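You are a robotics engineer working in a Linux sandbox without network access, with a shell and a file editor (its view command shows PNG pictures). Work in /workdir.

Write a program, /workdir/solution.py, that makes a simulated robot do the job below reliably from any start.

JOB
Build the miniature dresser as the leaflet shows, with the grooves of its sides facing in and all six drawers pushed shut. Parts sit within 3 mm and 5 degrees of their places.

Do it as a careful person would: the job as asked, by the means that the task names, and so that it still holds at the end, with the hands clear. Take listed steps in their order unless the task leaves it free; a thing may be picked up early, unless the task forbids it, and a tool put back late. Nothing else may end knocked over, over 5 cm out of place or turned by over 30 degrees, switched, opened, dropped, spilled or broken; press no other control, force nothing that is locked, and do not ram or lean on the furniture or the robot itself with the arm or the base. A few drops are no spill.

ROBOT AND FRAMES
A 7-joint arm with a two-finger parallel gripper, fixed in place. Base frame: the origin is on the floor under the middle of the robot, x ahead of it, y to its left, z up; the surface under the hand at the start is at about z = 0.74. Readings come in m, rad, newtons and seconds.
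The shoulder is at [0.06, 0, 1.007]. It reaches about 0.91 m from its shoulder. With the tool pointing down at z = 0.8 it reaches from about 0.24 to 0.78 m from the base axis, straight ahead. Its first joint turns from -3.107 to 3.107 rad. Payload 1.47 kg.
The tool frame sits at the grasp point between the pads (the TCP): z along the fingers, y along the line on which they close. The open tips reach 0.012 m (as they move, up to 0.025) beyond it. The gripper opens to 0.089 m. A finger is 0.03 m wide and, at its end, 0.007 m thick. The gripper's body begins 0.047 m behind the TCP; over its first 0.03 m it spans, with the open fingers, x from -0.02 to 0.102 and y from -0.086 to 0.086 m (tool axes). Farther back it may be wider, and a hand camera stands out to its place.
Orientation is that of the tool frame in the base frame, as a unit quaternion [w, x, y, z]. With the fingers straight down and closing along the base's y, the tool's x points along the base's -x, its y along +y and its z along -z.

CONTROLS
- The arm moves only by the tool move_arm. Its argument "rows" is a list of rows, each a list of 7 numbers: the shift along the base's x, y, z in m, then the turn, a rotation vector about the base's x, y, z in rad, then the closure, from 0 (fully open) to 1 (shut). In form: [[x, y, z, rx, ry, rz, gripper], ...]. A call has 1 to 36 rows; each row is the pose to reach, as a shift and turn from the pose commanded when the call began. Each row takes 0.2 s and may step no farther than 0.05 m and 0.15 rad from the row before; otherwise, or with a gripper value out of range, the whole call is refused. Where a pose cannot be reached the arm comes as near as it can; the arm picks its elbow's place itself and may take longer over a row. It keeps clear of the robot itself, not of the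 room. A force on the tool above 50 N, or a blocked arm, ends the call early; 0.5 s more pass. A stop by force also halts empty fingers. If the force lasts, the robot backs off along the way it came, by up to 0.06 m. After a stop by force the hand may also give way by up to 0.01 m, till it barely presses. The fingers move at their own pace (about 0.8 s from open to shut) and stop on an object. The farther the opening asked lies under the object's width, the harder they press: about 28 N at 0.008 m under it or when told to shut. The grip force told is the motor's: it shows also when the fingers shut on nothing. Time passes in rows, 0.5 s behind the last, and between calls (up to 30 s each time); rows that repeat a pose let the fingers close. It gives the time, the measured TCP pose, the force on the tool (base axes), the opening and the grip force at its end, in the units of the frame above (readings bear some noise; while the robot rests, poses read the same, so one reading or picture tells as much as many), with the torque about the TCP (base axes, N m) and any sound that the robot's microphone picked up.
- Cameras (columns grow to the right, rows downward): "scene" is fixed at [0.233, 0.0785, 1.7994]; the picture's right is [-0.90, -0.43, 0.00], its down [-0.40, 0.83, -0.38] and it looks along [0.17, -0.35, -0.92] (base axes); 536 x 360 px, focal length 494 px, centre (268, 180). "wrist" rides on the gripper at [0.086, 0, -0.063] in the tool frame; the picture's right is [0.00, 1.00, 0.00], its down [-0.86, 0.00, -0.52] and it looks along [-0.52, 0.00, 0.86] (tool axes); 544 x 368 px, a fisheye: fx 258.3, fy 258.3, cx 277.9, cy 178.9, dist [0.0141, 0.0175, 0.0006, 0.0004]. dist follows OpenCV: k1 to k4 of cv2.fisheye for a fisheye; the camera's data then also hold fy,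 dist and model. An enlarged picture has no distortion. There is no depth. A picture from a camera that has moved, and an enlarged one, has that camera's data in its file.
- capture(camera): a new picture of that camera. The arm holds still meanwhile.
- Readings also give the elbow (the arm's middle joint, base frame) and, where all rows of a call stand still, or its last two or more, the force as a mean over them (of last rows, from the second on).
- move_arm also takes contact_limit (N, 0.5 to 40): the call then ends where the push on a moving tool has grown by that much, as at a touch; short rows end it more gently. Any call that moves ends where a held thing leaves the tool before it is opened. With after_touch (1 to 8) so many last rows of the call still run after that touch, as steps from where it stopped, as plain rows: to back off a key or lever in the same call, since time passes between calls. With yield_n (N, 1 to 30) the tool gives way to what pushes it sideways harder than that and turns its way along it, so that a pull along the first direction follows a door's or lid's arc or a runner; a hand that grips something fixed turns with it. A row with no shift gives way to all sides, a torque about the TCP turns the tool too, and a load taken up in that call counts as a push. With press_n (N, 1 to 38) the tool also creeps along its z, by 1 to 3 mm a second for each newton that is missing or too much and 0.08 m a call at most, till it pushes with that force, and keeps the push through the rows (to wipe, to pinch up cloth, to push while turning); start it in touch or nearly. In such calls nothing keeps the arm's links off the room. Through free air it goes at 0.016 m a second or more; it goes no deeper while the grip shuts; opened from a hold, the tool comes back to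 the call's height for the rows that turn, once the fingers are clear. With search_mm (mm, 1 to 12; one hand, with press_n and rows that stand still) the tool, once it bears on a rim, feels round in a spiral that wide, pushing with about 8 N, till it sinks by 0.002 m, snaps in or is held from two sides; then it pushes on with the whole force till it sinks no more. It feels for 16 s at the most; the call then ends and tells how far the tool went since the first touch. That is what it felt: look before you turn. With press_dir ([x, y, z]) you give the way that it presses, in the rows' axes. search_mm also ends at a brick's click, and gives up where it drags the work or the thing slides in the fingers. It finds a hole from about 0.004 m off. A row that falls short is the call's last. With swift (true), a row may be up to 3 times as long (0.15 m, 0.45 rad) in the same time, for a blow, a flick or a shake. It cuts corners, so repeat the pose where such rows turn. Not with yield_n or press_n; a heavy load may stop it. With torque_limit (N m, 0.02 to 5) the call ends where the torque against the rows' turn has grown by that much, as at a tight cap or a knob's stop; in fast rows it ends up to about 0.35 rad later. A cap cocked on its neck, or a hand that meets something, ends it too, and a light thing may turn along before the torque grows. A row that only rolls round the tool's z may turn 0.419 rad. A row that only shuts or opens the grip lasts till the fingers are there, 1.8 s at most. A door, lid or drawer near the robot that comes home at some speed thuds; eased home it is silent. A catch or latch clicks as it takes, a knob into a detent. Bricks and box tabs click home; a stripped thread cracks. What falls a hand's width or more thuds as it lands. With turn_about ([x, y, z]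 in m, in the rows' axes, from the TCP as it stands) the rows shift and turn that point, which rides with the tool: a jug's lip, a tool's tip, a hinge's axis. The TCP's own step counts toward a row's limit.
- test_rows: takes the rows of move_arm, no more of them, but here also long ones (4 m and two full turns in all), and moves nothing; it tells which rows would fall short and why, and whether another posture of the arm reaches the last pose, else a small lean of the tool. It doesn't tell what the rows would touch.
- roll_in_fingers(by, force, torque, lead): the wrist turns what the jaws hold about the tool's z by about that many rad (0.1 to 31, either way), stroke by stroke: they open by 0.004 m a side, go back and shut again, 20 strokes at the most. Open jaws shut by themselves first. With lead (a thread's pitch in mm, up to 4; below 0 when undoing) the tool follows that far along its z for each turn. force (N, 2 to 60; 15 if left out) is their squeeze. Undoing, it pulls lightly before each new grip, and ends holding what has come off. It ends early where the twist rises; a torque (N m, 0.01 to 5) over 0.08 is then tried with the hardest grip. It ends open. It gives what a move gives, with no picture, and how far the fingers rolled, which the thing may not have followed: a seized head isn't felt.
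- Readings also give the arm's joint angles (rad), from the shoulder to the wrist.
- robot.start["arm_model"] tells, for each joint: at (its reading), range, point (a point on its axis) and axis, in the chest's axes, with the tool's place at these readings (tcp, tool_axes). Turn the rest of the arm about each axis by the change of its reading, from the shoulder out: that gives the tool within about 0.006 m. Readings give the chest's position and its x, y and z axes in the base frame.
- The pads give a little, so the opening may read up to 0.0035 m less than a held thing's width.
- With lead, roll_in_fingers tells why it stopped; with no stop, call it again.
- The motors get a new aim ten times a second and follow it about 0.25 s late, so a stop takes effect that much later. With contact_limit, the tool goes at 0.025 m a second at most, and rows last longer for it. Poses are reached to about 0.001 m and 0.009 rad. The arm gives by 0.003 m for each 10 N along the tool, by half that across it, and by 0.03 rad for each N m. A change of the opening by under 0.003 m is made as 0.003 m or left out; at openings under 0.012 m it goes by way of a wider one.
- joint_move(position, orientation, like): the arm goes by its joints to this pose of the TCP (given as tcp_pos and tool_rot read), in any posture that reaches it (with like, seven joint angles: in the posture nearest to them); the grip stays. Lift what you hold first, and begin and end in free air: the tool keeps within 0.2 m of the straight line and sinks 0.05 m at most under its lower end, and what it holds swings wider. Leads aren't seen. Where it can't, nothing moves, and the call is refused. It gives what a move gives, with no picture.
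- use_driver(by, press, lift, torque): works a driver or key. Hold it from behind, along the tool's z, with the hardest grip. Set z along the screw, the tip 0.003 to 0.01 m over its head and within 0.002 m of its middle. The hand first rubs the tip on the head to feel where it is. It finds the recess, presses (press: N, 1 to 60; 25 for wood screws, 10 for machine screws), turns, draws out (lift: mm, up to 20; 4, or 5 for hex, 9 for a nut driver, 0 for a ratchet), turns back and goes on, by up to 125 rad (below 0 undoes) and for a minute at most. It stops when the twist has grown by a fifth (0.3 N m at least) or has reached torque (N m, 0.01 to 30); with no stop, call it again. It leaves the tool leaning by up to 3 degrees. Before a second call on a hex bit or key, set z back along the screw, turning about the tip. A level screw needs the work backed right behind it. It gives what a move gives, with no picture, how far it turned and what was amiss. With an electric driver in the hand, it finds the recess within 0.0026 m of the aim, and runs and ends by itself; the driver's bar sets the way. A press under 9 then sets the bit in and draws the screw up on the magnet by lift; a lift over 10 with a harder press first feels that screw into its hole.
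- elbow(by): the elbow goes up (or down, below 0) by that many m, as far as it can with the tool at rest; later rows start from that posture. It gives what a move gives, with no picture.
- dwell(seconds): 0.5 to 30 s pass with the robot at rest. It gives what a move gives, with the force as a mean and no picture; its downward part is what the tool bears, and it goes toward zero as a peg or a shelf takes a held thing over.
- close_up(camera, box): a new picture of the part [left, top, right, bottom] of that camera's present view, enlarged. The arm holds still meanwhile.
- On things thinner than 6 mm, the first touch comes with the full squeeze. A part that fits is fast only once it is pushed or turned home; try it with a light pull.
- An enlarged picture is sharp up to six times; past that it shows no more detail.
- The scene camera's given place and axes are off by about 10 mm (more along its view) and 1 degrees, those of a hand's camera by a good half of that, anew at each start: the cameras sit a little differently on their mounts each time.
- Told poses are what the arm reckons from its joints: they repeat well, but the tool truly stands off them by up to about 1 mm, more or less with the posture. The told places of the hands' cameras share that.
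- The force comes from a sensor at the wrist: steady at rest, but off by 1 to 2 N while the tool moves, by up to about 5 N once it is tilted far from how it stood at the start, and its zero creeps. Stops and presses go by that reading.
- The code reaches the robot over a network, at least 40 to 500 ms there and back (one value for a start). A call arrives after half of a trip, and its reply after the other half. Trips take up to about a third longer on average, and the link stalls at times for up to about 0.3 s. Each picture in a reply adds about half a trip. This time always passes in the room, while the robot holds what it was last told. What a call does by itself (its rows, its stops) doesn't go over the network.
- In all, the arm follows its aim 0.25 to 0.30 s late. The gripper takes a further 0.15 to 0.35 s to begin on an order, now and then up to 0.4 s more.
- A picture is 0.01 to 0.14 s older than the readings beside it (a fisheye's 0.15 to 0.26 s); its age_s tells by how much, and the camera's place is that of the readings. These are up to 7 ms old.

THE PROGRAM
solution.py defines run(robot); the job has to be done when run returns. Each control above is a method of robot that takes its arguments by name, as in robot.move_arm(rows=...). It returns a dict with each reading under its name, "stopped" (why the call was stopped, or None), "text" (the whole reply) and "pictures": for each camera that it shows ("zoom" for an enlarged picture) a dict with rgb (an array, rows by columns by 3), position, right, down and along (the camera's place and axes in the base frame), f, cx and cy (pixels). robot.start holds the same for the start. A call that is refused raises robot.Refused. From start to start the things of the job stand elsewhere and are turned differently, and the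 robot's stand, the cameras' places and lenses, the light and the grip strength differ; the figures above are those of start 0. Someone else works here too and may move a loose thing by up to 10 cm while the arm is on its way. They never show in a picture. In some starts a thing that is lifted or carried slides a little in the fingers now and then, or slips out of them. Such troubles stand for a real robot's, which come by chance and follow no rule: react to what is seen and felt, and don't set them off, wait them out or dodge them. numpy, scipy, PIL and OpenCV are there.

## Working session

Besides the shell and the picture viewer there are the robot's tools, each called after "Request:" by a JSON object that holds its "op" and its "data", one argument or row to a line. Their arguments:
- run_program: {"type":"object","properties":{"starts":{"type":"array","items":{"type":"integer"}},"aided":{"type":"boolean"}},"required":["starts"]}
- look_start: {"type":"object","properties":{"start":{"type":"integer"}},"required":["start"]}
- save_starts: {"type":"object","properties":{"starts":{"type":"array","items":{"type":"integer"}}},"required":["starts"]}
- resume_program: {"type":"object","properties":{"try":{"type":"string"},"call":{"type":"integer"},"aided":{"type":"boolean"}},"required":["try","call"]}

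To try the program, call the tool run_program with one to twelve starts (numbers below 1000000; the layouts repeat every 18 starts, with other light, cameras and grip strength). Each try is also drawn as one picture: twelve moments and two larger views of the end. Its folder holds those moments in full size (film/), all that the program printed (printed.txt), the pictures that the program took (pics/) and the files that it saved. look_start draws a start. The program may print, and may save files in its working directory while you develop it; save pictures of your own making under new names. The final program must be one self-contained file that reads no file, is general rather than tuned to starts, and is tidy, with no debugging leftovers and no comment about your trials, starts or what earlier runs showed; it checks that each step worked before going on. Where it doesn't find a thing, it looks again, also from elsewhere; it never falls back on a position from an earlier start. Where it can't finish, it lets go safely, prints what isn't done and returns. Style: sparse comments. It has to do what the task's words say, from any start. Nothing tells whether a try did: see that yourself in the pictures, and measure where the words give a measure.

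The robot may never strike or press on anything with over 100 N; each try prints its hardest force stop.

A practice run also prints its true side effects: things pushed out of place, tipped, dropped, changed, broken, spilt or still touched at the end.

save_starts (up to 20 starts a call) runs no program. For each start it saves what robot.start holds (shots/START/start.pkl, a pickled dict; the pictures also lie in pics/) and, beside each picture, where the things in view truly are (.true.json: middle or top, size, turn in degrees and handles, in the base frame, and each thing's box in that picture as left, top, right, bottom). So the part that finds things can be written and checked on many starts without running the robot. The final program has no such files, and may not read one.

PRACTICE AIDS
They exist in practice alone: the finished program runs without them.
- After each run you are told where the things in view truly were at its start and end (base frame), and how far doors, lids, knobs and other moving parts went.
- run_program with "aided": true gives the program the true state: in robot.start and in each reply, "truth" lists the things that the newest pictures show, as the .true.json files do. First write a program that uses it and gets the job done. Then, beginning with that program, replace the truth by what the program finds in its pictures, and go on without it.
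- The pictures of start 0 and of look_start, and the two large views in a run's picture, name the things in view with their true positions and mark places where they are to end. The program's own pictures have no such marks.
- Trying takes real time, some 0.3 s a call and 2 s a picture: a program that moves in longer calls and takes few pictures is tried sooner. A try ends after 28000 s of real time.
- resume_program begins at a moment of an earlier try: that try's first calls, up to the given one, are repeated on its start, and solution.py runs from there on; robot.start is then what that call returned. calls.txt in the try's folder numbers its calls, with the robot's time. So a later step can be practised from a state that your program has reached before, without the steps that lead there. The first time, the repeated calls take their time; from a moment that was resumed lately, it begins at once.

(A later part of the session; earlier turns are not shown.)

```bash
cd /workdir && ls && wc -l src/* && cat dev/show.sh dev/wrap.py
```

```text
dev
mk.sh
pics
runs
shots
solution.py
src
start0
tmp
  179 src/10_geom.py
   78 src/20_parts.py
  120 src/25_kinds.py
  174 src/30_vision.py
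  104 src/35_search.py
  170 src/40_arm.py
  230 src/50_bench.py
  185 src/60_scout.py
  149 src/65_plan.py
  323 src/70_job.py
 1712 total
#!/bin/bash
# usage: show.sh RUN "pattern" N
grep -m1 -A$3 -- "$2" /workdir/runs/$1/log.txt | sed 's/ q=\[[^]]*\]//; s/ bal=.*//; s/move_arm rows=/mv/; s/lim=None //; s/  */ /g' | cut -c1-${4:-170}


# ---- development only
import time, pickle, os, traceback, builtins
np.set_printoptions(precision=2, suppress=True, linewidth=250)
RESUME = None; LOG = []; SPY = [None]; COUNT = [0]; FITS = {}; MARKS = {}; SAVE = [True]
def log(*a):
    if SPY[0] is None: return
    with open('log.txt', 'a') as f: builtins.print(*a, file=f)
def print(*a, **k):
    builtins.print(f'@{SPY[0].n}' if SPY[0] else '', *a, **k); log('!!', *a)
class Spy:
    def __init__(self, robot):
        self.r, self.start, self.Refused, self.n, self.truth = robot, robot.start, robot.Refused, 0, robot.start.get('truth')
        self.pics, self.clock = 0, 0
    def __getattr__(self, name):
        f = getattr(self.r, name)
        def call(**k):
            r = f(**k); self.n += 1; self.clock = r.get('clock', self.clock)
            if r.get('truth') is not None and r.get('pictures'): self.truth = r['truth']
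            if r.get('pictures'):
                self.pics += 1
                for p in r['pictures'].values(): p['index'] = self.pics
            if 'tcp_pos' in r and (name != 'dwell' or r['stopped']):
                log(f"  [{self.n}] {name} rows={len(k.get('rows', []))} lim={k.get('contact_limit')} t={r['clock']:.1f} p={np.array(r['tcp_pos'])*1000} F={np.array(r['wrist_force'])} w={r['gripper_width']*1000:.1f} q={np.array(r['joint angles'])} {('STOP ' + r['stopped']) if r['stopped'] else ''}")
            if 'tcp_pos' in r:
                extra = [l for l in r['text'].splitlines() if l.split(':')[0] not in r]
                if extra: log('       TEXT', extra)
            return r
        return call
def overlay(fit, tag):
    ims = {}
    for (view, shape, seen, covers), t in zip(fit.sights, getattr(fit, 'traces', [])):
        im = ims.setdefault(id(view), np.ascontiguousarray(view.rgb[..., ::-1]))
        for p in view.pixels(apply(seen(fit.d), t.points)):
            cv2.circle(im, tuple(np.int32(p * 16)), 14, (0, 255, 0), -1, cv2.LINE_AA, 4)
    for k, im in enumerate(ims.values()):
        cv2.putText(im, f'{tag} {fit.support:.2f}', (4, 530), 0, 0.6, (0, 255, 255), 2)
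        cv2.imwrite(f'fit_{COUNT[0]:03d}_{k}.jpg', im, [1, 80])
_fit = Bench.fit
def fit_logged(self, parts, views, pivot, sigma, shape=None):
    f = _fit(self, parts, views, pivot, sigma, shape)
    if not SAVE[0] or SPY[0] is None: return f
    COUNT[0] += 1
    tag = parts[0].kind.name + ('+' if len(parts) > 1 else '') + (' held' if parts[0] is self.held else '')
    log(f"  fit {COUNT[0]} @{SPY[0].n} {tag}: d={f.d[:3]/MM}{f.d[3:6]/DEG} sup={f.support:.2f} bal={f.balance:.2f} ev={f.evidence:.0f} n={f.count}")
    overlay(f, tag)
    FITS[COUNT[0]] = dict(world=world(self), parts=[([self.base] + self.parts).index(p) if p in [self.base] + self.parts else (p.kind.name, p.pose) for p in parts],
                          views=[(v.index, v.tool, v.opening, v.pose) for v in views], pivot=pivot, sigma=sigma, shape=next((n for n in ('bulk', 'front') if shape is getattr(parts[0].kind, n)), None), d=f.d)
    return f
Bench.fit = fit_logged
def world(b):
    return dict(home=b.home, site=b.site, done=[SLOTS.index(s) for s in b.done], mount=b.arm.mount, hold=b.hold, held=b.parts.index(b.held) if b.held in b.parts else None, hue=b.board_hue, holders=b.holders, leaflet=b.leaflet.points / MM,
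                parts=[(p.kind.name, p.pose, SLOTS.index(p.slot) if p.slot else None) for p in b.parts], closure=b.arm.closure, aim=b.arm.aim)
def restore(b, w):
    b.home, b.arm.mount, b.hold, b.parts, b.board_hue, b.holders = w['home'], w['mount'], w['hold'], [], w['hue'], w['holders']
    b.place = b.base.pose = w.get('site', w['home'])
    b.done = {SLOTS[k] for k in w.get('done', [s for _, _, s in w['parts'] if s is not None])}
    for name, pose, slot in w['parts']:
        b.parts.append(Part(KINDS[name], pose)); b.parts[-1].slot = None if slot is None else SLOTS[slot]
    p = w['leaflet']; b.leaflet = leaflet(p[:, 0].min(), p[:, 0].max(), p[:, 1].min())
    b.held = None if w['held'] is None else b.parts[w['held']]
    b.arm.closure, b.arm.aim = w['closure'], w['aim']
_vi = View.__init__
def view_init(self, picture, *a, **k):
    _vi(self, picture, *a, **k); self.index = picture.get('index', 0)
View.__init__ = view_init
def brief(b, p):
    m = inv(b.home) @ p.pose; return f'{p.kind.name}{np.round(apply(m, p.kind.shape.middle) / MM)}{np.round(rotvec(m) / DEG)}'
def traced(cls, name, before=None, after=None, quiet=False):
    f = getattr(cls, name)
    def g(self, *a, **k):
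        if SPY[0] is None: return f(self, *a, **k)
        if before: before(self, *a, **k)
        old = SAVE[0]; SAVE[0] = old and not quiet
        try: r = f(self, *a, **k)
        finally: SAVE[0] = old
        if after: after(self, r, *a, **k)
        return r
    setattr(cls, name, g)
def dump(): pickle.dump(dict(fits=FITS, marks=MARKS, reviews=REVIEWS), open('log.pkl', 'wb'))
REVIEWS = []
def mark(b, slot):
    MARKS[SPY[0].n] = world(b); log(f'== {slot.name} mark {SPY[0].n} t={SPY[0].clock:.0f}')
traced(Builder, 'step', before=mark)
traced(Builder, 'take', before=lambda b, p: log('  take', brief(b, p.part), f'cost {p.cost:.2f} room {p.room} g', np.round(p.grasp.pose[:3, 3] / MM), np.round(p.grasp.pose[:3, 2], 2), p.joints))
traced(Builder, 'make_room', before=lambda b, s: print('make room', s.name))
traced(Builder, 'set_down', before=lambda b, p, *a: log('  set down', (inv(b.home) @ p)[:3, 3] / MM))
traced(Builder, 'push_in', after=lambda b, r, s, stop: log(f'  pushed in: out {r:.2f} stop {stop}'))
traced(Builder, 'examine', after=lambda b, r, p: log(f'  EXAMINED {p.slot.name} out {r[0]:.1f} {r[1]} site', (inv(b.home) @ b.site)[:2, 3] / MM, f'{rotvec(inv(b.home) @ b.site)[2] / DEG:.1f}'))
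traced(Builder, 'gauge', after=lambda b, r, s: log(f'  gauge {r.min():.1f} {r.max():.1f}'))
traced(Bench, 'route', after=lambda b, r, *a: log(f'  route slack {r[0]:.2f} z {(r[1][0][2, 3] - b.home[2, 3]) / MM if r[1] else 0:.0f}'))
traced(Scout, 'judge', quiet=True, after=lambda b, r, p, v: r > 0.38 and log(f'    judge {brief(b, p)} {r:.2f} views {len(p.shown_in(v))} like {b.likeness(p, v):.2f}'))
traced(Scout, 'identify', quiet=True, after=lambda b, r, p, v, *a: log(f'    identify {brief(b, p)} same={r}'))
traced(Scout, 'search', before=lambda b, v, a: REVIEWS.append(dict(world=world(b), area=a)),
       after=lambda b, r, v, a: (REVIEWS[-1].update(views=[(x.index, x.tool, x.opening, x.pose) for x in v], after=world(b)), log('  FOUND', len(b.parts), *(brief(b, p) for p in b.loose))))
traced(Scout, 'get_bearings', after=lambda b, r, v: log('  bearings', b.board_hue, b.leaflet.points.min(axis=0) / MM, b.leaflet.points.max(axis=0) / MM))
traced(Bench, 'calibrate', after=lambda b, f: log('  calib', b.arm.mount[:3, 3] / MM, rotvec(b.arm.mount) / DEG, b.home[:3, 3] / MM, rotvec(b.home) / DEG))
traced(Arm, 'repose', before=lambda a, j: np.abs(j - a.joints).max() > 0.3 and log('   planned', j))
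traced(Arm, 'move', after=lambda a, r, *l, **k: r and (gap(a.aim, a.pose)[0] > 1.3 or gap(a.aim, a.pose)[1] > 0.7) and log('   OFF', (a.pose - a.aim)[:3, 3] / MM, gap(a.aim, a.pose)[1]))
def true_pose(t):
    name = t['name'].split()[-1]; P = frame(pos=t['centre']) @ turn('z', t['yaw'])
    if name == 'back': P = P @ turn('x', 3)
    return Part(KINDS[name], P @ frame(pos=-KINDS[name].bulk.middle))
def from_truth(b, truth):
    for t in truth:
        p = true_pose(t)
        if all(norm(p.centre - q.centre) > 0.02 for q in b.parts): b.parts.append(p)
def base_from_truth(truth):
    for name, off in (('dresser top', (175, 155)), ('gallery rail', (335, 137)), ('dresser divider', (215, 52))):
        for t in truth:
            if t['name'] == name: return frame(pos=(*t['centre'][:2], 0.769)) @ turn('z', t['yaw']) @ shift(*off)
_run = run
def run(robot):
    spy = SPY[0] = Spy(robot)
    if RESUME:
        spy.start = {**spy.start, **spy.dwell(seconds=0.5)}; spy.start['pictures'] = spy.capture(camera='wrist')['pictures']
        Builder.prepare = lambda b: restore(b, pickle.loads(RESUME))
    if 'main' in globals(): Builder.assemble = main
    try: _run(spy)
    except Exception: print(traceback.format_exc()[-700:])
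    print('t', spy.clock); dump()
_withdraw = Builder.withdraw
def withdraw(b):
    print('drift', (inv(b.home) @ b.site)[:2, 3] / MM, f'{rotvec(inv(b.home) @ b.site)[2] / DEG:.1f}'); _withdraw(b)
Builder.withdraw = withdraw
```

```bash
cd /workdir && cat src/70_job.py
```

```text
# ---------------------------------------------------------------- the job

class Builder(Planner):
    """Takes the parts and fits them. `place` is the dresser's pose as the last picture had it, which cancels the
    errors of the arm and the camera."""

    def __init__(self, robot):
        super().__init__(robot)
        self.pick, self.lost, self.place, self.done = None, None, self.site, set()

    # ------------------------------------------------------------ taking and setting down

    def sight(self, part):
        """Measures a loose part from close by. False if it lies otherwise than was thought."""
        view, was, kind = self.arm.look_at(part.corners, 11), part.pose, part.kind
        sigma = (1.5, 3, 0.6, 4, 0.3, 3) if kind.thin else (3, 3, 1.5, 2, 2, 3)
        fit = self.study(part, view, frame(self.site[:3, :3], part.centre), sigma)
        part.pose = fit.pose
        if fit.support < 0.45 or self.likeness(part, [view]) < 0.25:
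            part.pose = was
            raise Trouble(f"the {kind.name} isn't where it was")
        if kind.name in ("side", "drawer") and not self.identify(part, [view], 8):
            return False
        part.pose = fit.pose
        return np.abs(part.corners - apply(was, kind.bulk.corners)).max() < 6 * MM

    def take(self, pick):
        """Picks a part up. False if it has to be planned anew."""
        arm, part, width = self.arm, pick.part, pick.grasp.width
        self.pick, part.pose = pick, pick.pose
        self.travel(pick.tool @ shift(z=-STANDOFF), pick.joints)
        arm.grip(width + 2 * pick.room)
        if not self.sight(part):
            return False
        pick.pose, pick.tool = part.pose, part.pose @ pick.grasp.pose
        if arm.move((pick.tool @ shift(z=-45), 10), (pick.tool, 5), touch=6):
            arm.grip(max(0.0, width - 9))
            if self.gripping():
                self.held, self.hold = part, inv(arm.pose) @ part.pose
                pick.hold = self.hold
                arm.go(shift(z=25) @ arm.aim, 5)
                self.check_hold(10)
                return True
            arm.grip(width + 2 * pick.room)
        arm.go(pick.tool @ shift(z=-STANDOFF), 8)
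        raise Trouble(f"the fingers didn't get hold of the {part.kind.name}")

    def gripping(self):
        return abs(self.arm.opening - self.pick.grasp.width) < 2.4

    def check_hold(self, margin, need=0.35):
        """Measures how the held part sits in the fingers, and gives the picture."""
        part, kind = self.held, self.held.kind
        view = self.arm.look_at(apply(self.arm.pose @ self.hold, kind.shape.corners), margin)
        # An edge-on view tells little, so each such fit starts from the hold as it was taken, lest errors add up.
        part.pose, pads = view.tool @ (self.pick.hold if kind.thin else self.hold), view.tool @ shift(z=12)
        fit = self.study(part, view, pads, (1, 1, 2, 1, 0.8, 1) if kind.thin else (2, 0.4, 2, 0.6, 3, 1))
        if fit.support < 0.62 and not kind.thin:
            slid = self.study(part, view, pads, (7, 0.5, 7, 1, 10, 1.5))
            fit = slid if slid.support > fit.support + 0.05 else fit
        if fit.support < need or not self.gripping():
            raise Trouble(f"the {kind.name} isn't seen in the fingers")
        if fit.support > 0.35:
            part.pose, self.hold = fit.pose, inv(view.tool) @ fit.pose
        return view

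    def let_go(self, way=None):
        """Opens the fingers and draws back, along the tool or by this shift."""
        arm, part, self.held = self.arm, self.held, None
        part.pose = arm.pose @ self.hold
        arm.grip(self.pick.grasp.width + 8)
        arm.go(arm.aim @ shift(z=-STANDOFF) if way is None else way @ arm.aim, 8)

    def set_down(self, pose, seed=None):
        tool = pose @ inv(self.hold)
        way = self.strain([shift(z=25) @ tool, tool])
        if not way and seed is None:
            raise Trouble("the place is out of reach")
        self.travel(shift(z=25) @ tool, way.joints if way else seed)
        self.check_hold(10, need=0)
        tool = pose @ inv(self.hold)
        self.arm.move((shift(z=15) @ tool, 4), (shift(z=5) @ tool, 4), (shift(z=-1.5) @ tool, 1), touch=4)
        self.let_go()

    def make_room(self, slot):
        """Moves a part to a free place, to take it better or to get it out of the way."""
        wanted = [p for p in self.loose if p.kind is slot.kind]
        centres = [p.centre for p in wanted] + [(self.site @ slot.approach)[:3, 3]]
        blockers = self.blockers(slot, slot.kind.grasps[0])

        def rank(part):
            return 0.05 * part.moves - (part in blockers) + min(norm(part.centre - c) for c in centres)

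        for part in sorted((p for p in self.loose if wanted and p.kind in HANDLES and rank(p) < 0.2), key=rank):
            if found := self.plan_move(slot, part):
                if self.take(found[0]):
                    part.moves += 1
                    self.set_down(found[1])
                return
        raise Trouble(f"no {slot.kind.name} can be brought to its place")

    # ------------------------------------------------------------ fitting

    def locate(self, view, slot):
        """Takes the dresser's pose from a view. False if the view doesn't show it."""
        fit = self.match(view, slot)
        if fit.support > 0.45:
            self.place = fit.pose
            self.follow(fit.pose)
        return fit.support > 0.45

    def tool_for(self, pose):
        return self.place @ pose @ inv(self.hold)

    def outward(self, slot, distance):
        return shift(*(self.site[:3, :3] @ slot.out * distance))

    def gauge(self, slot):
        """Looks at the held part and the dresser, and gives how far each corner stands from its seat (mm)."""
        if not self.locate(self.check_hold(20), slot):
            raise Trouble("the dresser isn't where it was")
        corners = slot.kind.shape.corners
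        return (apply(inv(self.place) @ self.held.pose, corners) - apply(slot.seat, corners)) @ slot.out / MM

    def line_up(self, slot):
        for _ in range(4):
            self.gauge(slot)
            goal = self.tool_for(slot.at(slot.stroke + 2.5))
            length, angle = gap(self.arm.pose, goal)
            self.arm.move((goal, 3), touch=6)
            if length < 2.5 and angle < 1.2:
                return

    def feed(self, slot, nudge, *legs):
        self.arm.move(*((self.tool_for(nudge @ slot.at(out)), pace) for out, pace in legs), touch=5)
        return self.gauge(slot)

    def push_in(self, slot, stop):
        """Lines the held part up and feeds it in, backing out for another try where it catches."""
        for nudge in slot.nudges:
            self.line_up(slot)
            if slot.slides:
                out = self.feed(slot, nudge, (slot.stroke + 1.5, 1), (slot.stroke - 7, 1))
                if out.mean() < slot.stroke - 3.5:
                    out = self.feed(slot, nudge, (stop, 2))
            else:
                out = self.feed(slot, nudge, (slot.stroke + 1.5, 1), (slot.stroke - 5, 1), (2, 2.5), (-1.5, 1))
            if out.max() < (stop + 9 if slot.slides else slot.stroke - 5):
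                return out.mean()
            self.arm.go(self.outward(slot, slot.stroke + 4 - out.min()) @ self.arm.aim, 2.5)
        raise Trouble("it doesn't go in")

    def shut(self, slot, out):
        """Pushes a shelf or drawer home with the fingertips, one each side of the knob."""
        arm, opening = self.arm, 22
        height, overlap = (9, 0) if slot.kind.name == "drawer" else (-1, 3)
        for lean in (18, 15, 24):
            tips = shift(0, -24, height) @ DOWN @ turn("y", -lean) @ shift(15, 0, overlap - tip(opening))
            ready, near, flush, home = (self.place @ slot.at(d) @ tips for d in (out + 18, out + 3, min(out, 3), -0.3))
            if way := self.strain([ready, home]):
                arm.grip(opening)
                self.travel(ready, way.joints)
                arm.move((near, 5), (flush, 2.5), (home, 1), touch=9)
                arm.go(shift(z=30) @ self.outward(slot, 28) @ arm.aim, 10)
                arm.grip(72)
                return
        raise Trouble("the fingers can't reach it to push it shut")

    def spot(self, part, view):
        """The pose of a fitted part in the dresser's frame, if the view shows it in or before its place."""
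        slot, kind, was = part.slot, part.kind, part.pose
        if slot.slides:
            guesses = [(0, kind.front, (0.4, 4, 0.25, 0.3, 0.3, 0.5))]
            guesses += [(out, kind.bulk, (0.6, 5, 0.8, 2, 0.5, 1.5)) for out in (12, 24, 36)]
        else:
            guesses = [(0, kind.bulk, (1, 1.5, 1.5, 1.5, 1, 1)), (slot.stroke / 2, kind.bulk, (3, 3, 5, 3, 3, 2))]
        for out, shape, sigma in guesses:
            part.pose = self.place @ slot.at(out)
            fit = self.measure(part, [view], sigma, shape)
            part.pose = was
            if fit.support > (0.6 if out else 0.48):
                return inv(self.place) @ fit.pose
        return None

    def examine(self, part):
        """How far a fitted part stands out of its place (mm), and whether it sits well. Doubt gets a second look."""
        slot, pose, middle = part.slot, None, part.kind.shape.middle
        for sides in (None, (0, 20, -20), (-35, 35, -60, 60)):
            if sides and not self.visit(self.vantage(part.centre, 230, side, 12) for side in sides):
                continue
            view = self.arm.look_at(apply(self.site @ slot.seat, part.kind.bulk.corners), 22)
            seen = self.spot(part, view) if self.locate(view, slot) else None
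            if seen is not None:
                offset, angle = (apply(seen, middle) - apply(slot.seat, middle)) / MM, gap(seen, slot.seat)[1]
                sits = norm(offset) < 2.5 and angle < 4
                part.pose = self.site @ (slot.seat if sits and angle < 0.8 else seen)
                if sits or slot.slides or pose is not None:
                    return offset @ slot.out, sits
                pose = seen
        if pose is not None:
            return offset @ slot.out, sits
        self.lost = part
        raise Trouble("it isn't seen in its place")

    def confirm(self, part):
        """Checks a fitted part. One that slides is pushed again if need be; any other is then taken anew."""
        slot = part.slot
        self.done.discard(slot)
        out, sits = self.examine(part)
        for _ in range(2):
            if slot.slides and out > 1.5:
                self.shut(slot, out)
                out, sits = self.examine(part)
        if not sits:
            part.slot = slot if slot.slides else None
            raise Trouble("it doesn't sit in its place")
        self.done.add(slot)

    def install(self, slot):
        part = self.held
        way = self.way_in(slot, part, Grasp(inv(self.hold), self.pick.grasp.width), -3)
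        if not way:
            raise Trouble("it can't be fitted as it is held")
        self.place = self.site
        self.travel(self.tool_for(slot.approach), way.joints)
        out = self.push_in(slot, way.stop)
        part.slot = slot
        self.let_go(self.outward(slot, 38) if slot.slides else None)
        if slot.slides:
            self.shut(slot, out)
        part.pose = self.site @ slot.seat

    # ------------------------------------------------------------ the steps

    def step(self, slot):
        """Does the next thing that this slot needs."""
        if fitted := [p for p in self.parts if p.slot is slot]:
            self.confirm(fitted[0])
        elif pick := self.plan(slot, [p for p in self.loose if p.kind is slot.kind]):
            if self.take(pick):
                self.install(slot)
        else:
            self.make_room(slot)

    def recover(self, slot):
        """Puts back what is still held, and looks again where things may have changed."""
        pick, centre = self.pick, self.arm.pose[:3, 3]
        if self.held and self.gripping():
            self.failed.append(pick.tool)
            self.set_down(pick.pose, pick.joints)
            centre = pick.part.centre
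        elif pick and not self.held:
            self.failed.append(pick.tool)
        lost, self.held, self.lost, self.pick = self.held or self.lost, None, None, None
        count = len(self.parts) + (not any(p.kind is slot.kind and p.slot in (None, slot) for p in self.parts))
        if lost:
            self.parts.remove(lost)
        self.review(count, centre)
        self.find_dresser(slot)
        if lost and lost.kind is slot.kind and self.lacking(slot.kind) and len(self.parts) < count:
            lost.slot, lost.pose = slot, self.site @ slot.seat
            self.parts.append(lost)

    def fill(self, slot):
        self.pick, self.failed, self.setbacks, troubled = None, [], 0, False
        for _ in range(20):
            try:
                if troubled:
                    self.recover(slot)
                troubled = False
                self.step(slot)
            except (Trouble, self.robot.Refused) as trouble:
                print(f"{slot.name}: {trouble}")
                self.setbacks, troubled = self.setbacks + 1, True
            if slot in self.done or self.setbacks > 6:
                break
        if slot not in self.done:
            raise Trouble(f"the {slot.name} couldn't be fitted")

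    def prepare(self):
        for last in (False, False, True):
            try:
                self.find_base()
                self.calibrate()
                break
            except Trouble:
                if last:
                    raise
        self.review(len(SLOTS))
        self.holders = [p.corners for p in self.parts if p.kind.name != "drawer"]

    def assemble(self):
        """Fills the slots in the leaflet's order, then checks the drawers once more from the front."""
        for slot in SLOTS:
            if slot not in self.done:
                self.fill(slot)
        self.visit(self.vantage(apply(self.site, np.array([0, -27, 45]) * MM), 220, side, 12) for side in (0, 20, -20))
        for slot in SLOTS:
            if slot.kind.name == "drawer":
                self.fill(slot)

    def withdraw(self):
        """Sets down what is still held, and takes the hand well clear."""
        if self.held and self.gripping():
            try:
                self.set_down(self.pick.pose, self.pick.joints)
            except Trouble:
                if self.held:
                    self.arm.move((shift(z=-350) @ self.arm.aim, 5), touch=4)
                    self.let_go()
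        self.held = None
        self.overlook(self.base.centre, 380)


def run(robot):
    builder = Builder(robot)
    for task in (lambda: (builder.prepare(), builder.assemble()), builder.withdraw):
        try:
            task()
        except (Trouble, robot.Refused) as trouble:
            print(f"Stopped: {trouble}.")
    undone = [slot.name for slot in SLOTS if slot not in builder.done]
    print(f"Not done: {', '.join(undone)}." if undone else "The dresser is built and its drawers are shut.")
```

```bash
cd /workdir && cat src/10_geom.py src/20_parts.py src/25_kinds.py
```

```text
"""Builds the miniature dresser: finds each part in pictures, fits it by sight and touch, and checks it."""
import collections
import copy
import itertools

import cv2
import numpy as np
from scipy.optimize import least_squares
from scipy.spatial import ConvexHull, cKDTree
from scipy.spatial.transform import Rotation
from scipy.stats import theilslopes

MM = 0.001
DEG = np.pi / 180
inv = np.linalg.inv
norm = np.linalg.norm


# ---------------------------------------------------------------- frames

def frame(rot=None, pos=(0, 0, 0)):
    m = np.eye(4)
    if rot is not None:
        m[:3, :3] = rot
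    m[:3, 3] = pos
    return m


def shift(x=0.0, y=0.0, z=0.0):
    """A translation given in mm."""
    return frame(pos=(x * MM, y * MM, z * MM))


def turn(axis, degrees):
    return frame(Rotation.from_euler(axis, degrees, degrees=True).as_matrix())


def twist(d):
    return frame(cv2.Rodrigues(np.array(d[3:6], float))[0], d[:3])


def rotvec(m):
    return Rotation.from_matrix(m[:3, :3]).as_rotvec()


def apply(m, points):
    return points @ m[:3, :3].T + m[:3, 3]


def gap(a, b):
    """Distance (mm) and angle (degrees) between two poses."""
    d = inv(a) @ b
    return norm(d[:3, 3]) / MM, norm(rotvec(d)) / DEG


def level(m):
    return frame(pos=m[:3, 3]) @ turn("z", np.arctan2(m[1, 0], m[0, 0]) / DEG)


def spread(*values):
    """Three lengths in mm and three angles in degrees, as a vector in m and rad."""
    return np.array(values, float) * np.repeat([MM, DEG], 3)


# ---------------------------------------------------------------- solids

class Solid:
    """A convex solid through a row of polygons (mm)."""

    def __init__(self, rings):
        rings = np.array(rings, float) * MM
        self.points = rings.reshape(-1, 3)
        self.edges = np.array([(r[i - 1], r[i]) for r in rings for i in range(len(r))]
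                              + [pair for a, b in zip(rings, rings[1:]) for pair in zip(a, b)])
        self.planes = np.unique(ConvexHull(self.points).equations.round(7), axis=0)

    def depth(self, points):
        """Negative inside; outside it is a lower bound of the distance."""
        return (points @ self.planes[:, :3].T + self.planes[:, 3]).max(axis=-1)

    def span(self, eye, points, grow):
        """Where each ray from the eye (0) to its point (1) enters and leaves the solid."""
        room = grow - self.planes[:, :3] @ eye - self.planes[:, 3]
        rate = (points - eye) @ self.planes[:, :3].T
        t = room / np.where(np.abs(rate) < 1e-12, 1e-12, rate)
        return np.where(rate <= -1e-12, t, 0).max(axis=1), np.where(rate > -1e-12, t, 1).min(axis=1).clip(None, 1)


def pm(width, middle=0.0):
    return middle - width / 2, middle + width / 2


def loft(axis, *sections):
    """A solid through rectangles, each given by its place along the axis and its two other ranges."""
    return Solid([[np.insert(np.array([u[i], v[j]], float), axis, at) for i, j in ((0, 0), (1, 0), (1, 1), (0, 1))]
                  for at, u, v in sections])


def box(x, y, z):
    return loft(2, (z[0], x, y), (z[1], x, y))


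def lathe(height, *sections):
    """A round solid along y, from pairs of place and radius."""
    angles = np.arange(12) * np.pi / 6
    return Solid([np.c_[r * np.cos(angles), y + 0 * angles, height + r * np.sin(angles)] for y, r in sections])


class Body:
    """Convex solids less holes."""

    def __init__(self, solids, holes=()):
        self.solids, self.holes = list(solids), list(holes)
        self.corners = np.vstack([s.points for s in self.solids])
        self.low, self.high = self.corners.min(axis=0), self.corners.max(axis=0)
        self.middle = (self.low + self.high) / 2
        self.radius = norm(self.corners - self.middle, axis=1).max()

    def distance(self, points):
        """A lower bound of the points' least distance from the solids, in mm."""
        near = points[((points > self.low - 0.03) & (points < self.high + 0.03)).all(axis=1)]
        return min(30.0, *(s.depth(near).min() / MM for s in self.solids)) if len(near) else 30.0

    def contains(self, points):
        inside = np.any([s.depth(points) < 1e-7 for s in self.solids], axis=0)
        for hole in self.holes:
            inside &= hole.depth(points) > 1e-6
        return inside

    def hides(self, eye, points):
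        """Which points this body hides from the eye (all in its own frame)."""
        hidden = np.zeros(len(points), bool)
        cuts = [h.span(eye, points, 0.05 * MM) for h in self.holes]
        for solid in self.solids:
            a, b = solid.span(eye, points, -0.05 * MM)
            inside = b - a
            for c, d in cuts:
                inside = inside - (np.minimum(b, d) - np.maximum(a, c)).clip(0)
            hidden |= inside > 1e-4
        return hidden


class Shape(Body):
    """A body with short edge pieces for matching against pictures, and surface points for clearance."""

    def __init__(self, solids, holes=()):
        super().__init__(solids, holes)
        segments = np.vstack([s.edges for s in self.solids + self.holes])
        lengths = norm(segments[:, 1] - segments[:, 0], axis=1)
        counts = np.ceil(lengths / MM - 1e-6).astype(int)
        edge = np.repeat(np.arange(len(counts)), counts)
        rank = np.concatenate([np.arange(n) for n in counts])
        share = (rank + 0.5) / counts[edge]
        along = (segments[edge, 1] - segments[edge, 0]) / lengths[edge, None]
        points = segments[edge, 0] + along * (share * lengths[edge])[:, None]
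        u = np.cross(along, [0.36, 0.48, 0.8])
        u /= norm(u, axis=1)[:, None]
        angles = np.arange(32) * np.pi / 16 + 0.05
        around = u[:, None] * np.cos(angles)[:, None] + np.cross(along, u)[:, None] * np.sin(angles)[:, None]
        wood = self.contains(points[:, None] + 0.08 * MM * around)
        bend = np.abs(wood.mean(axis=1) - 0.5) * 360
        keep = (bend > 15) & (bend < 170)
        keep &= np.isin(np.arange(len(keep)), np.unique(points.round(6), axis=0, return_index=True)[1])
        self.points, self.along, self.around, self.wood = points[keep], along[keep], around[keep], wood[keep]
        self.rank, self.bend, self.length = (rank - counts[edge] // 2)[keep], bend[keep], lengths[edge][keep] / MM
        self.group, self.stress = np.abs(self.along).argmax(axis=1), np.ones(3)
        grid = np.stack(np.meshgrid(*(np.linspace(a, b, 2 + int((b - a) / (6 * MM)))
                                      for a, b in zip(self.low, self.high))), axis=-1).reshape(-1, 3)
        self.skin = np.vstack([self.corners, self.points[self.rank % 4 == 0], grid[self.contains(grid)]])
        core = np.random.default_rng(0).uniform(self.low + 1.5 * MM, self.high - 1.5 * MM, (400, 3))
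        self.core = core[self.contains(core)][:120]

    def stressed(self, *stress):
        """The same shape, with its edges along x, y and z counting by these factors."""
        other = copy.copy(self)
        other.stress = np.array(stress)
        return other


# ---------------------------------------------------------------- the kit and the hand (mm)
# The dresser's frame lies in the middle of the base's top: x to the right, y to the back, z up.

WORKTOP, BOARD, TABLE, ABOVE_ALL = 740.0, -20.0, -29.0, 105.0
STANDOFF = 60.0
HEIGHT, GROOVES, GROOVE = 90.2, (29.5, 61.2), 5.1
DOWN = frame([[0, -1, 0], [-1, 0, 0], [0, 0, -1]])
CAMERA = frame([[0, -0.856, -0.517], [1, 0, 0], [0, -0.517, 0.856]], (0.086, 0, -0.063))


def panel(thick, faces):
    return Shape([box(pm(thick), pm(48), (0, HEIGHT)),
                  loft(2, (-12.8, pm(thick - 4), pm(28)), (-9.8, pm(thick), pm(32)), (0, pm(thick), pm(32))),
                  loft(2, (HEIGHT, pm(thick), pm(20)), (HEIGHT + 7, pm(thick), pm(20)),
                       (HEIGHT + 10, pm(thick - 4), pm(16)))],
                 [box(pm(3, s * (thick - 3) / 2), pm(48), pm(GROOVE, z)) for s in faces for z in GROOVES])


def rail():
    xs = np.linspace(-62, 62, 13)
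    tops = 16.4 + 4.6 * np.cos(xs * np.pi / 62)
    return Shape([loft(0, (a, pm(5), (0, h)), (b, pm(5), (0, k))) for a, b, h, k in zip(xs, xs[1:], tops, tops[1:])]
                 + [loft(2, (-8, pm(11.4, x), pm(2.4)), (-6, pm(14, x), pm(5)), (0, pm(14, x), pm(5)))
                    for x in (-31, 31)])


MORTISES = ((-61, 8.5), (0, 10.5), (61, 8.5))
BASE = Shape([box(pm(148), pm(66), (BOARD, 0))],
             [box(pm(w, x), pm(32.5, -3), (-14, 0)) for x, w in MORTISES] + [box(pm(130.6), pm(4.5, 23.6), (-12, 0))])
SIDE, DIVIDER, RAIL = panel(8, [1]), panel(10, [-1, 1]), rail()
BACK = Shape([loft(2, (0, pm(128.3), pm(2.3)), (1.6, pm(130), pm(4)), (100.4, pm(130), pm(4)),
                   (102, pm(130), pm(2.3)))])
TOP = Shape([box(pm(144), pm(58), (0, 9))],
            [box(pm(w, x), pm(20.5, -2), (0, 9)) for x, w in MORTISES]
            + [box(pm(14.5, x), pm(5.5, 19), (0, 9)) for x in (-31, 31)])
SHELF = Shape([loft(1, (-24, pm(55), pm(2.1)), (-22.2, pm(57.4), pm(4.5)), (22.2, pm(57.4), pm(4.5)),
                    (24, pm(55), pm(2.1)))])
DRAWER = Shape([loft(1, (-24, pm(51), (0, 26)), (21.75, pm(51), (0, 26)), (24, pm(48), (1.5, 24.5)))],
               [box(pm(45), (-19.1, 19.4), (3, 26))])
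KNOB = [lathe(13, (-32, 3.3), (-29.6, 4.45), (-27, 2)), lathe(13, (-27, 2), (-24, 2))]
DECK = box(pm(846), (-222, 99), (TABLE, BOARD))


def leaflet(left, right, foot):
    """The room that the leaflet takes up as it leans back on its stand."""
    return loft(2, (TABLE, (left, right), (foot, foot + 210)), (275, (left, right), (foot + 165, foot + 210)))


def tip(opening):
    """How far the fingertips reach beyond the TCP at this opening."""
    return np.sqrt(55 ** 2 - (opening / 2 - 9) ** 2) - 30


class Hand(Body):
    """Fingers, gripper, camera and wrist at one opening, in the tool's frame."""

    made = {}

    def __init__(self, opening):
        end, solids = tip(opening), []
        for s in (-1, 1):
            def out(a, b):
                return sorted((s * (opening / 2 + a), s * (opening / 2 + b)))
            solids += [box(pm(30), out(0, 7), (end - 20, end)), box(pm(30), out(0, 13), (end - 42, end - 20)),
                       box(pm(36), out(2, 19), (-50, end - 39)), box(pm(24), out(2, 34), (-62, end - 52))]
        self.shown = Body(solids + [box((-20, 29), pm(70), (-60, -47))])
        super().__init__(solids + [box(pm(40), pm(max(110, opening + 84)), (-77, -47)),
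                                   box((20, 102), pm(44), (-90, -47)), box(pm(84), pm(120), (-150, -77)),
                                   box(pm(130), pm(130), (-320, -150))])

    @classmethod
    def at(cls, opening):
        key = round(opening)
        if key not in cls.made:
            cls.made[key] = cls(key)
        return cls.made[key]


class Grasp:
    """A hold on a part: the tool's pose in the part's frame, and the width between the pads."""

    def __init__(self, pose, width, cost=0.0):
        self.pose, self.width, self.cost = pose, width, cost


def pinch(pads, side, lean, width, cost):
    """A grasp from the middle of the pads, the camera's side (0 is the front) and the lean towards it."""
    return Grasp(shift(*pads) @ turn("z", side) @ DOWN @ turn("y", -lean) @ shift(z=10 - tip(width)), width, cost)


def handles(shape):
    """Grasps all round a small part, for moving it to a better place."""
    size, found = (shape.high - shape.low) / MM, []
    for side, lean in itertools.product((0, 90, 180, 270), (0, 20, -20, 45, -45, 135, -135)):
        width, depth = size[:2] if side % 180 == 0 else size[1::-1]
        corner = [0, -np.sign(lean) * (depth / 2 - 9) * (abs(lean) > 20), np.sign(90 - abs(lean)) * (size[2] / 2 - 6)]
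        if width < 70:
            found.append(pinch(shape.middle / MM + apply(turn("z", side), corner), side, lean, width, abs(lean) / 45))
    return found


class Kind:
    """A sort of part: its shape, wood and number, the turns that leave it the same, how it rests and is held."""

    def __init__(self, name, shape, wood, count=0, same="", rests=(), grasps=(), knob=None):
        self.name, self.shape, self.wood, self.count = name, shape, np.array(wood), count
        self.rests, self.grasps = rests, list(grasps)
        self.bulk = Shape(shape.solids + knob, shape.holes) if knob else shape
        self.front = Shape(knob) if knob else shape
        self.same = [np.eye(4)] + [self.turned(axis, 180) for axis in same]
        width, depth, _ = shape.high - shape.low
        self.thin = depth < 6 * MM
        self.turns = [self.turned("z", yaw) @ self.turned("x", flip) for flip in (0, 180)
                      for yaw in range(0, 360, 90 if abs(width - depth) < 5 * MM else 180)]
        self.twins = [self]

    def turned(self, axis, degrees):
        centre = frame(pos=self.shape.middle)
        return centre @ turn(axis, degrees) @ inv(centre)


# Hues as log(R/G) and log(G/B) less the board's, each with its spread.
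RED, DARK, PALE = ((0.42, 0.12), (0.12, 0.16)), ((0.08, -0.08), (0.07, 0.05)), ((0.07, 0.14), (0.1, 0.11))
UPRIGHT, BACK_DOWN, SIDE_DOWN = np.eye(4), turn("x", -90), turn("y", 90)
TUMBLED = [BACK_DOWN, SIDE_DOWN, turn("y", -90), turn("x", 180), turn("xy", (90, 20)), turn("xy", (90, -20))]
BY_EDGES = [pinch((0, 0, HEIGHT - below), side, lean, 48, abs(lean) / 25) for side in (90, 270)
            for lean, below in ((0, 22), (12, 22), (-12, 22), (25, 22), (-25, 22), (45, 12), (-45, 12))]

KINDS = {k.name: k for k in (
    Kind("base", BASE, DARK),
    Kind("side", SIDE, RED, 2, "", [(UPRIGHT, 0), (SIDE_DOWN, 0)], BY_EDGES),
    Kind("divider", DIVIDER, RED, 1, "z", [(UPRIGHT, 0), (SIDE_DOWN, 0)], BY_EDGES),
    Kind("back", BACK, PALE, 1, "xyz", [(turn("x", 3), 0), (BACK_DOWN, 0)],
         [pinch((x, 0, 87), side, lean, 4, abs(lean) / 25 + (x * (180 - side) < 0) / 2)
          for x in (-31, 31) for side in (90, 270) for lean in (0, 12, -12, 22, -22)]),
    Kind("top", TOP, DARK, 1, "y", [(UPRIGHT, 9), (UPRIGHT, 0)],
         [pinch((0, 0, z), side, lean, 58, abs(lean) / 15)
          for side in (90, 270) for lean, z in ((0, 8), (0, 11), (10, 10), (-10, 10))]),
    Kind("shelf", SHELF, PALE, 4, "xyz", [(UPRIGHT, 9), (UPRIGHT, 0)],
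         [pinch((0, -25, 5.3), 0, lean, 57.4, abs(lean - 10) / 10) for lean in (10, 6, 14, 0)]),
    Kind("drawer", DRAWER, PALE, 6, "", [(UPRIGHT, 0), (UPRIGHT, -9)] + [(rot, 0) for rot in TUMBLED],
         [pinch((0, -21, z), 0, lean, 51, abs(lean - 15) / 15)
          for lean, z in ((15, 18), (8, 17), (25, 19.5), (35, 20.5))], KNOB),
    Kind("rail", RAIL, RED, 1, "z", [(UPRIGHT, 0), (BACK_DOWN, 0)],
         [pinch((0, 0, 15), side, lean, 5, abs(lean) / 20) for side in (90, 270) for lean in (0, 12, -12)]))}
KINDS["side"].twins = KINDS["divider"].twins = [KINDS["side"], KINDS["divider"]]
HANDLES = {KINDS[name]: handles(KINDS[name].shape) for name in ("top", "shelf", "drawer")}
HANDLES[KINDS["drawer"]] += [pinch(pads, side + about, lean, wall, 1 + abs(lean) / 45)
                             for pads, side, wall in (((-24, 0, 25), 0, 3), ((24, 0, 25), 0, 3), ((0, 21.7, 25), 90, 4.6))
                             for about in (0, 180) for lean in (0, 18, -18, 50, -50)]


# Offsets for one try after another: along the camera's line of sight, where doubt is greatest, and across it.
NUDGES = ((0, 0), (0, 0), (1.2, 0), (-1.2, 0), (0, 0.8), (0, -0.8), (2.4, 0), (-2.4, 0))


class Slot:
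    """Where a part belongs. It engages `stroke` mm before its seat and is let go at one of the `stops`."""

    def __init__(self, name, seat, stroke, stops=(0,), aside=0.0):
        self.name, self.kind, self.seat = name, KINDS[name.split()[-1]], seat
        self.stroke, self.stops, self.slides = stroke, stops, stops[0] > 0
        self.out = np.array([0, -1, 0] if self.slides else [0, 0, 1])
        self.approach = shift(y=aside) @ self.at(stroke + 15)
        self.nudges = [shift(b, 0, a) if self.slides else shift(a, b) for a, b in NUDGES]

    def at(self, out):
        return shift(*(self.out * out)) @ self.seat


COLUMNS = (("left", -31), ("right", 31))
FLOORS = (0.0, *(z + 2.0 for z in GROOVES))
SLOTS = ([Slot("left side", shift(-61, -3), 12.8), Slot("right side", shift(61, -3) @ turn("z", 180), 12.8),
          Slot("divider", shift(0, -3), 12.8), Slot("back", shift(0, 23.6, -12), 12, aside=4),
          Slot("top", shift(0, -1, HEIGHT), 10)]
         + [Slot(f"{tier} {column} shelf", shift(x, -3, z), 48, (25, 29))
            for tier, z in zip(("lower", "upper"), GROOVES) for column, x in COLUMNS]
         + [Slot(f"{tier} {column} drawer", shift(x, -3, z + 0.4), 48, (26, 30))
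            for tier, z in zip(("bottom", "middle", "upper"), FLOORS) for column, x in COLUMNS]
         + [Slot("rail", shift(0, 18, HEIGHT + 9), 8)])


class Part:
    def __init__(self, kind, pose):
        self.kind, self.pose, self.slot, self.moves = kind, pose, None, 0

    @property
    def centre(self):
        return apply(self.pose, self.kind.shape.middle)

    @property
    def corners(self):
        return apply(self.pose, self.kind.bulk.corners)

    def shown_in(self, views, share=0.5):
        return [v for v in views if v.within(v.project(self.corners)).mean() > share]
```

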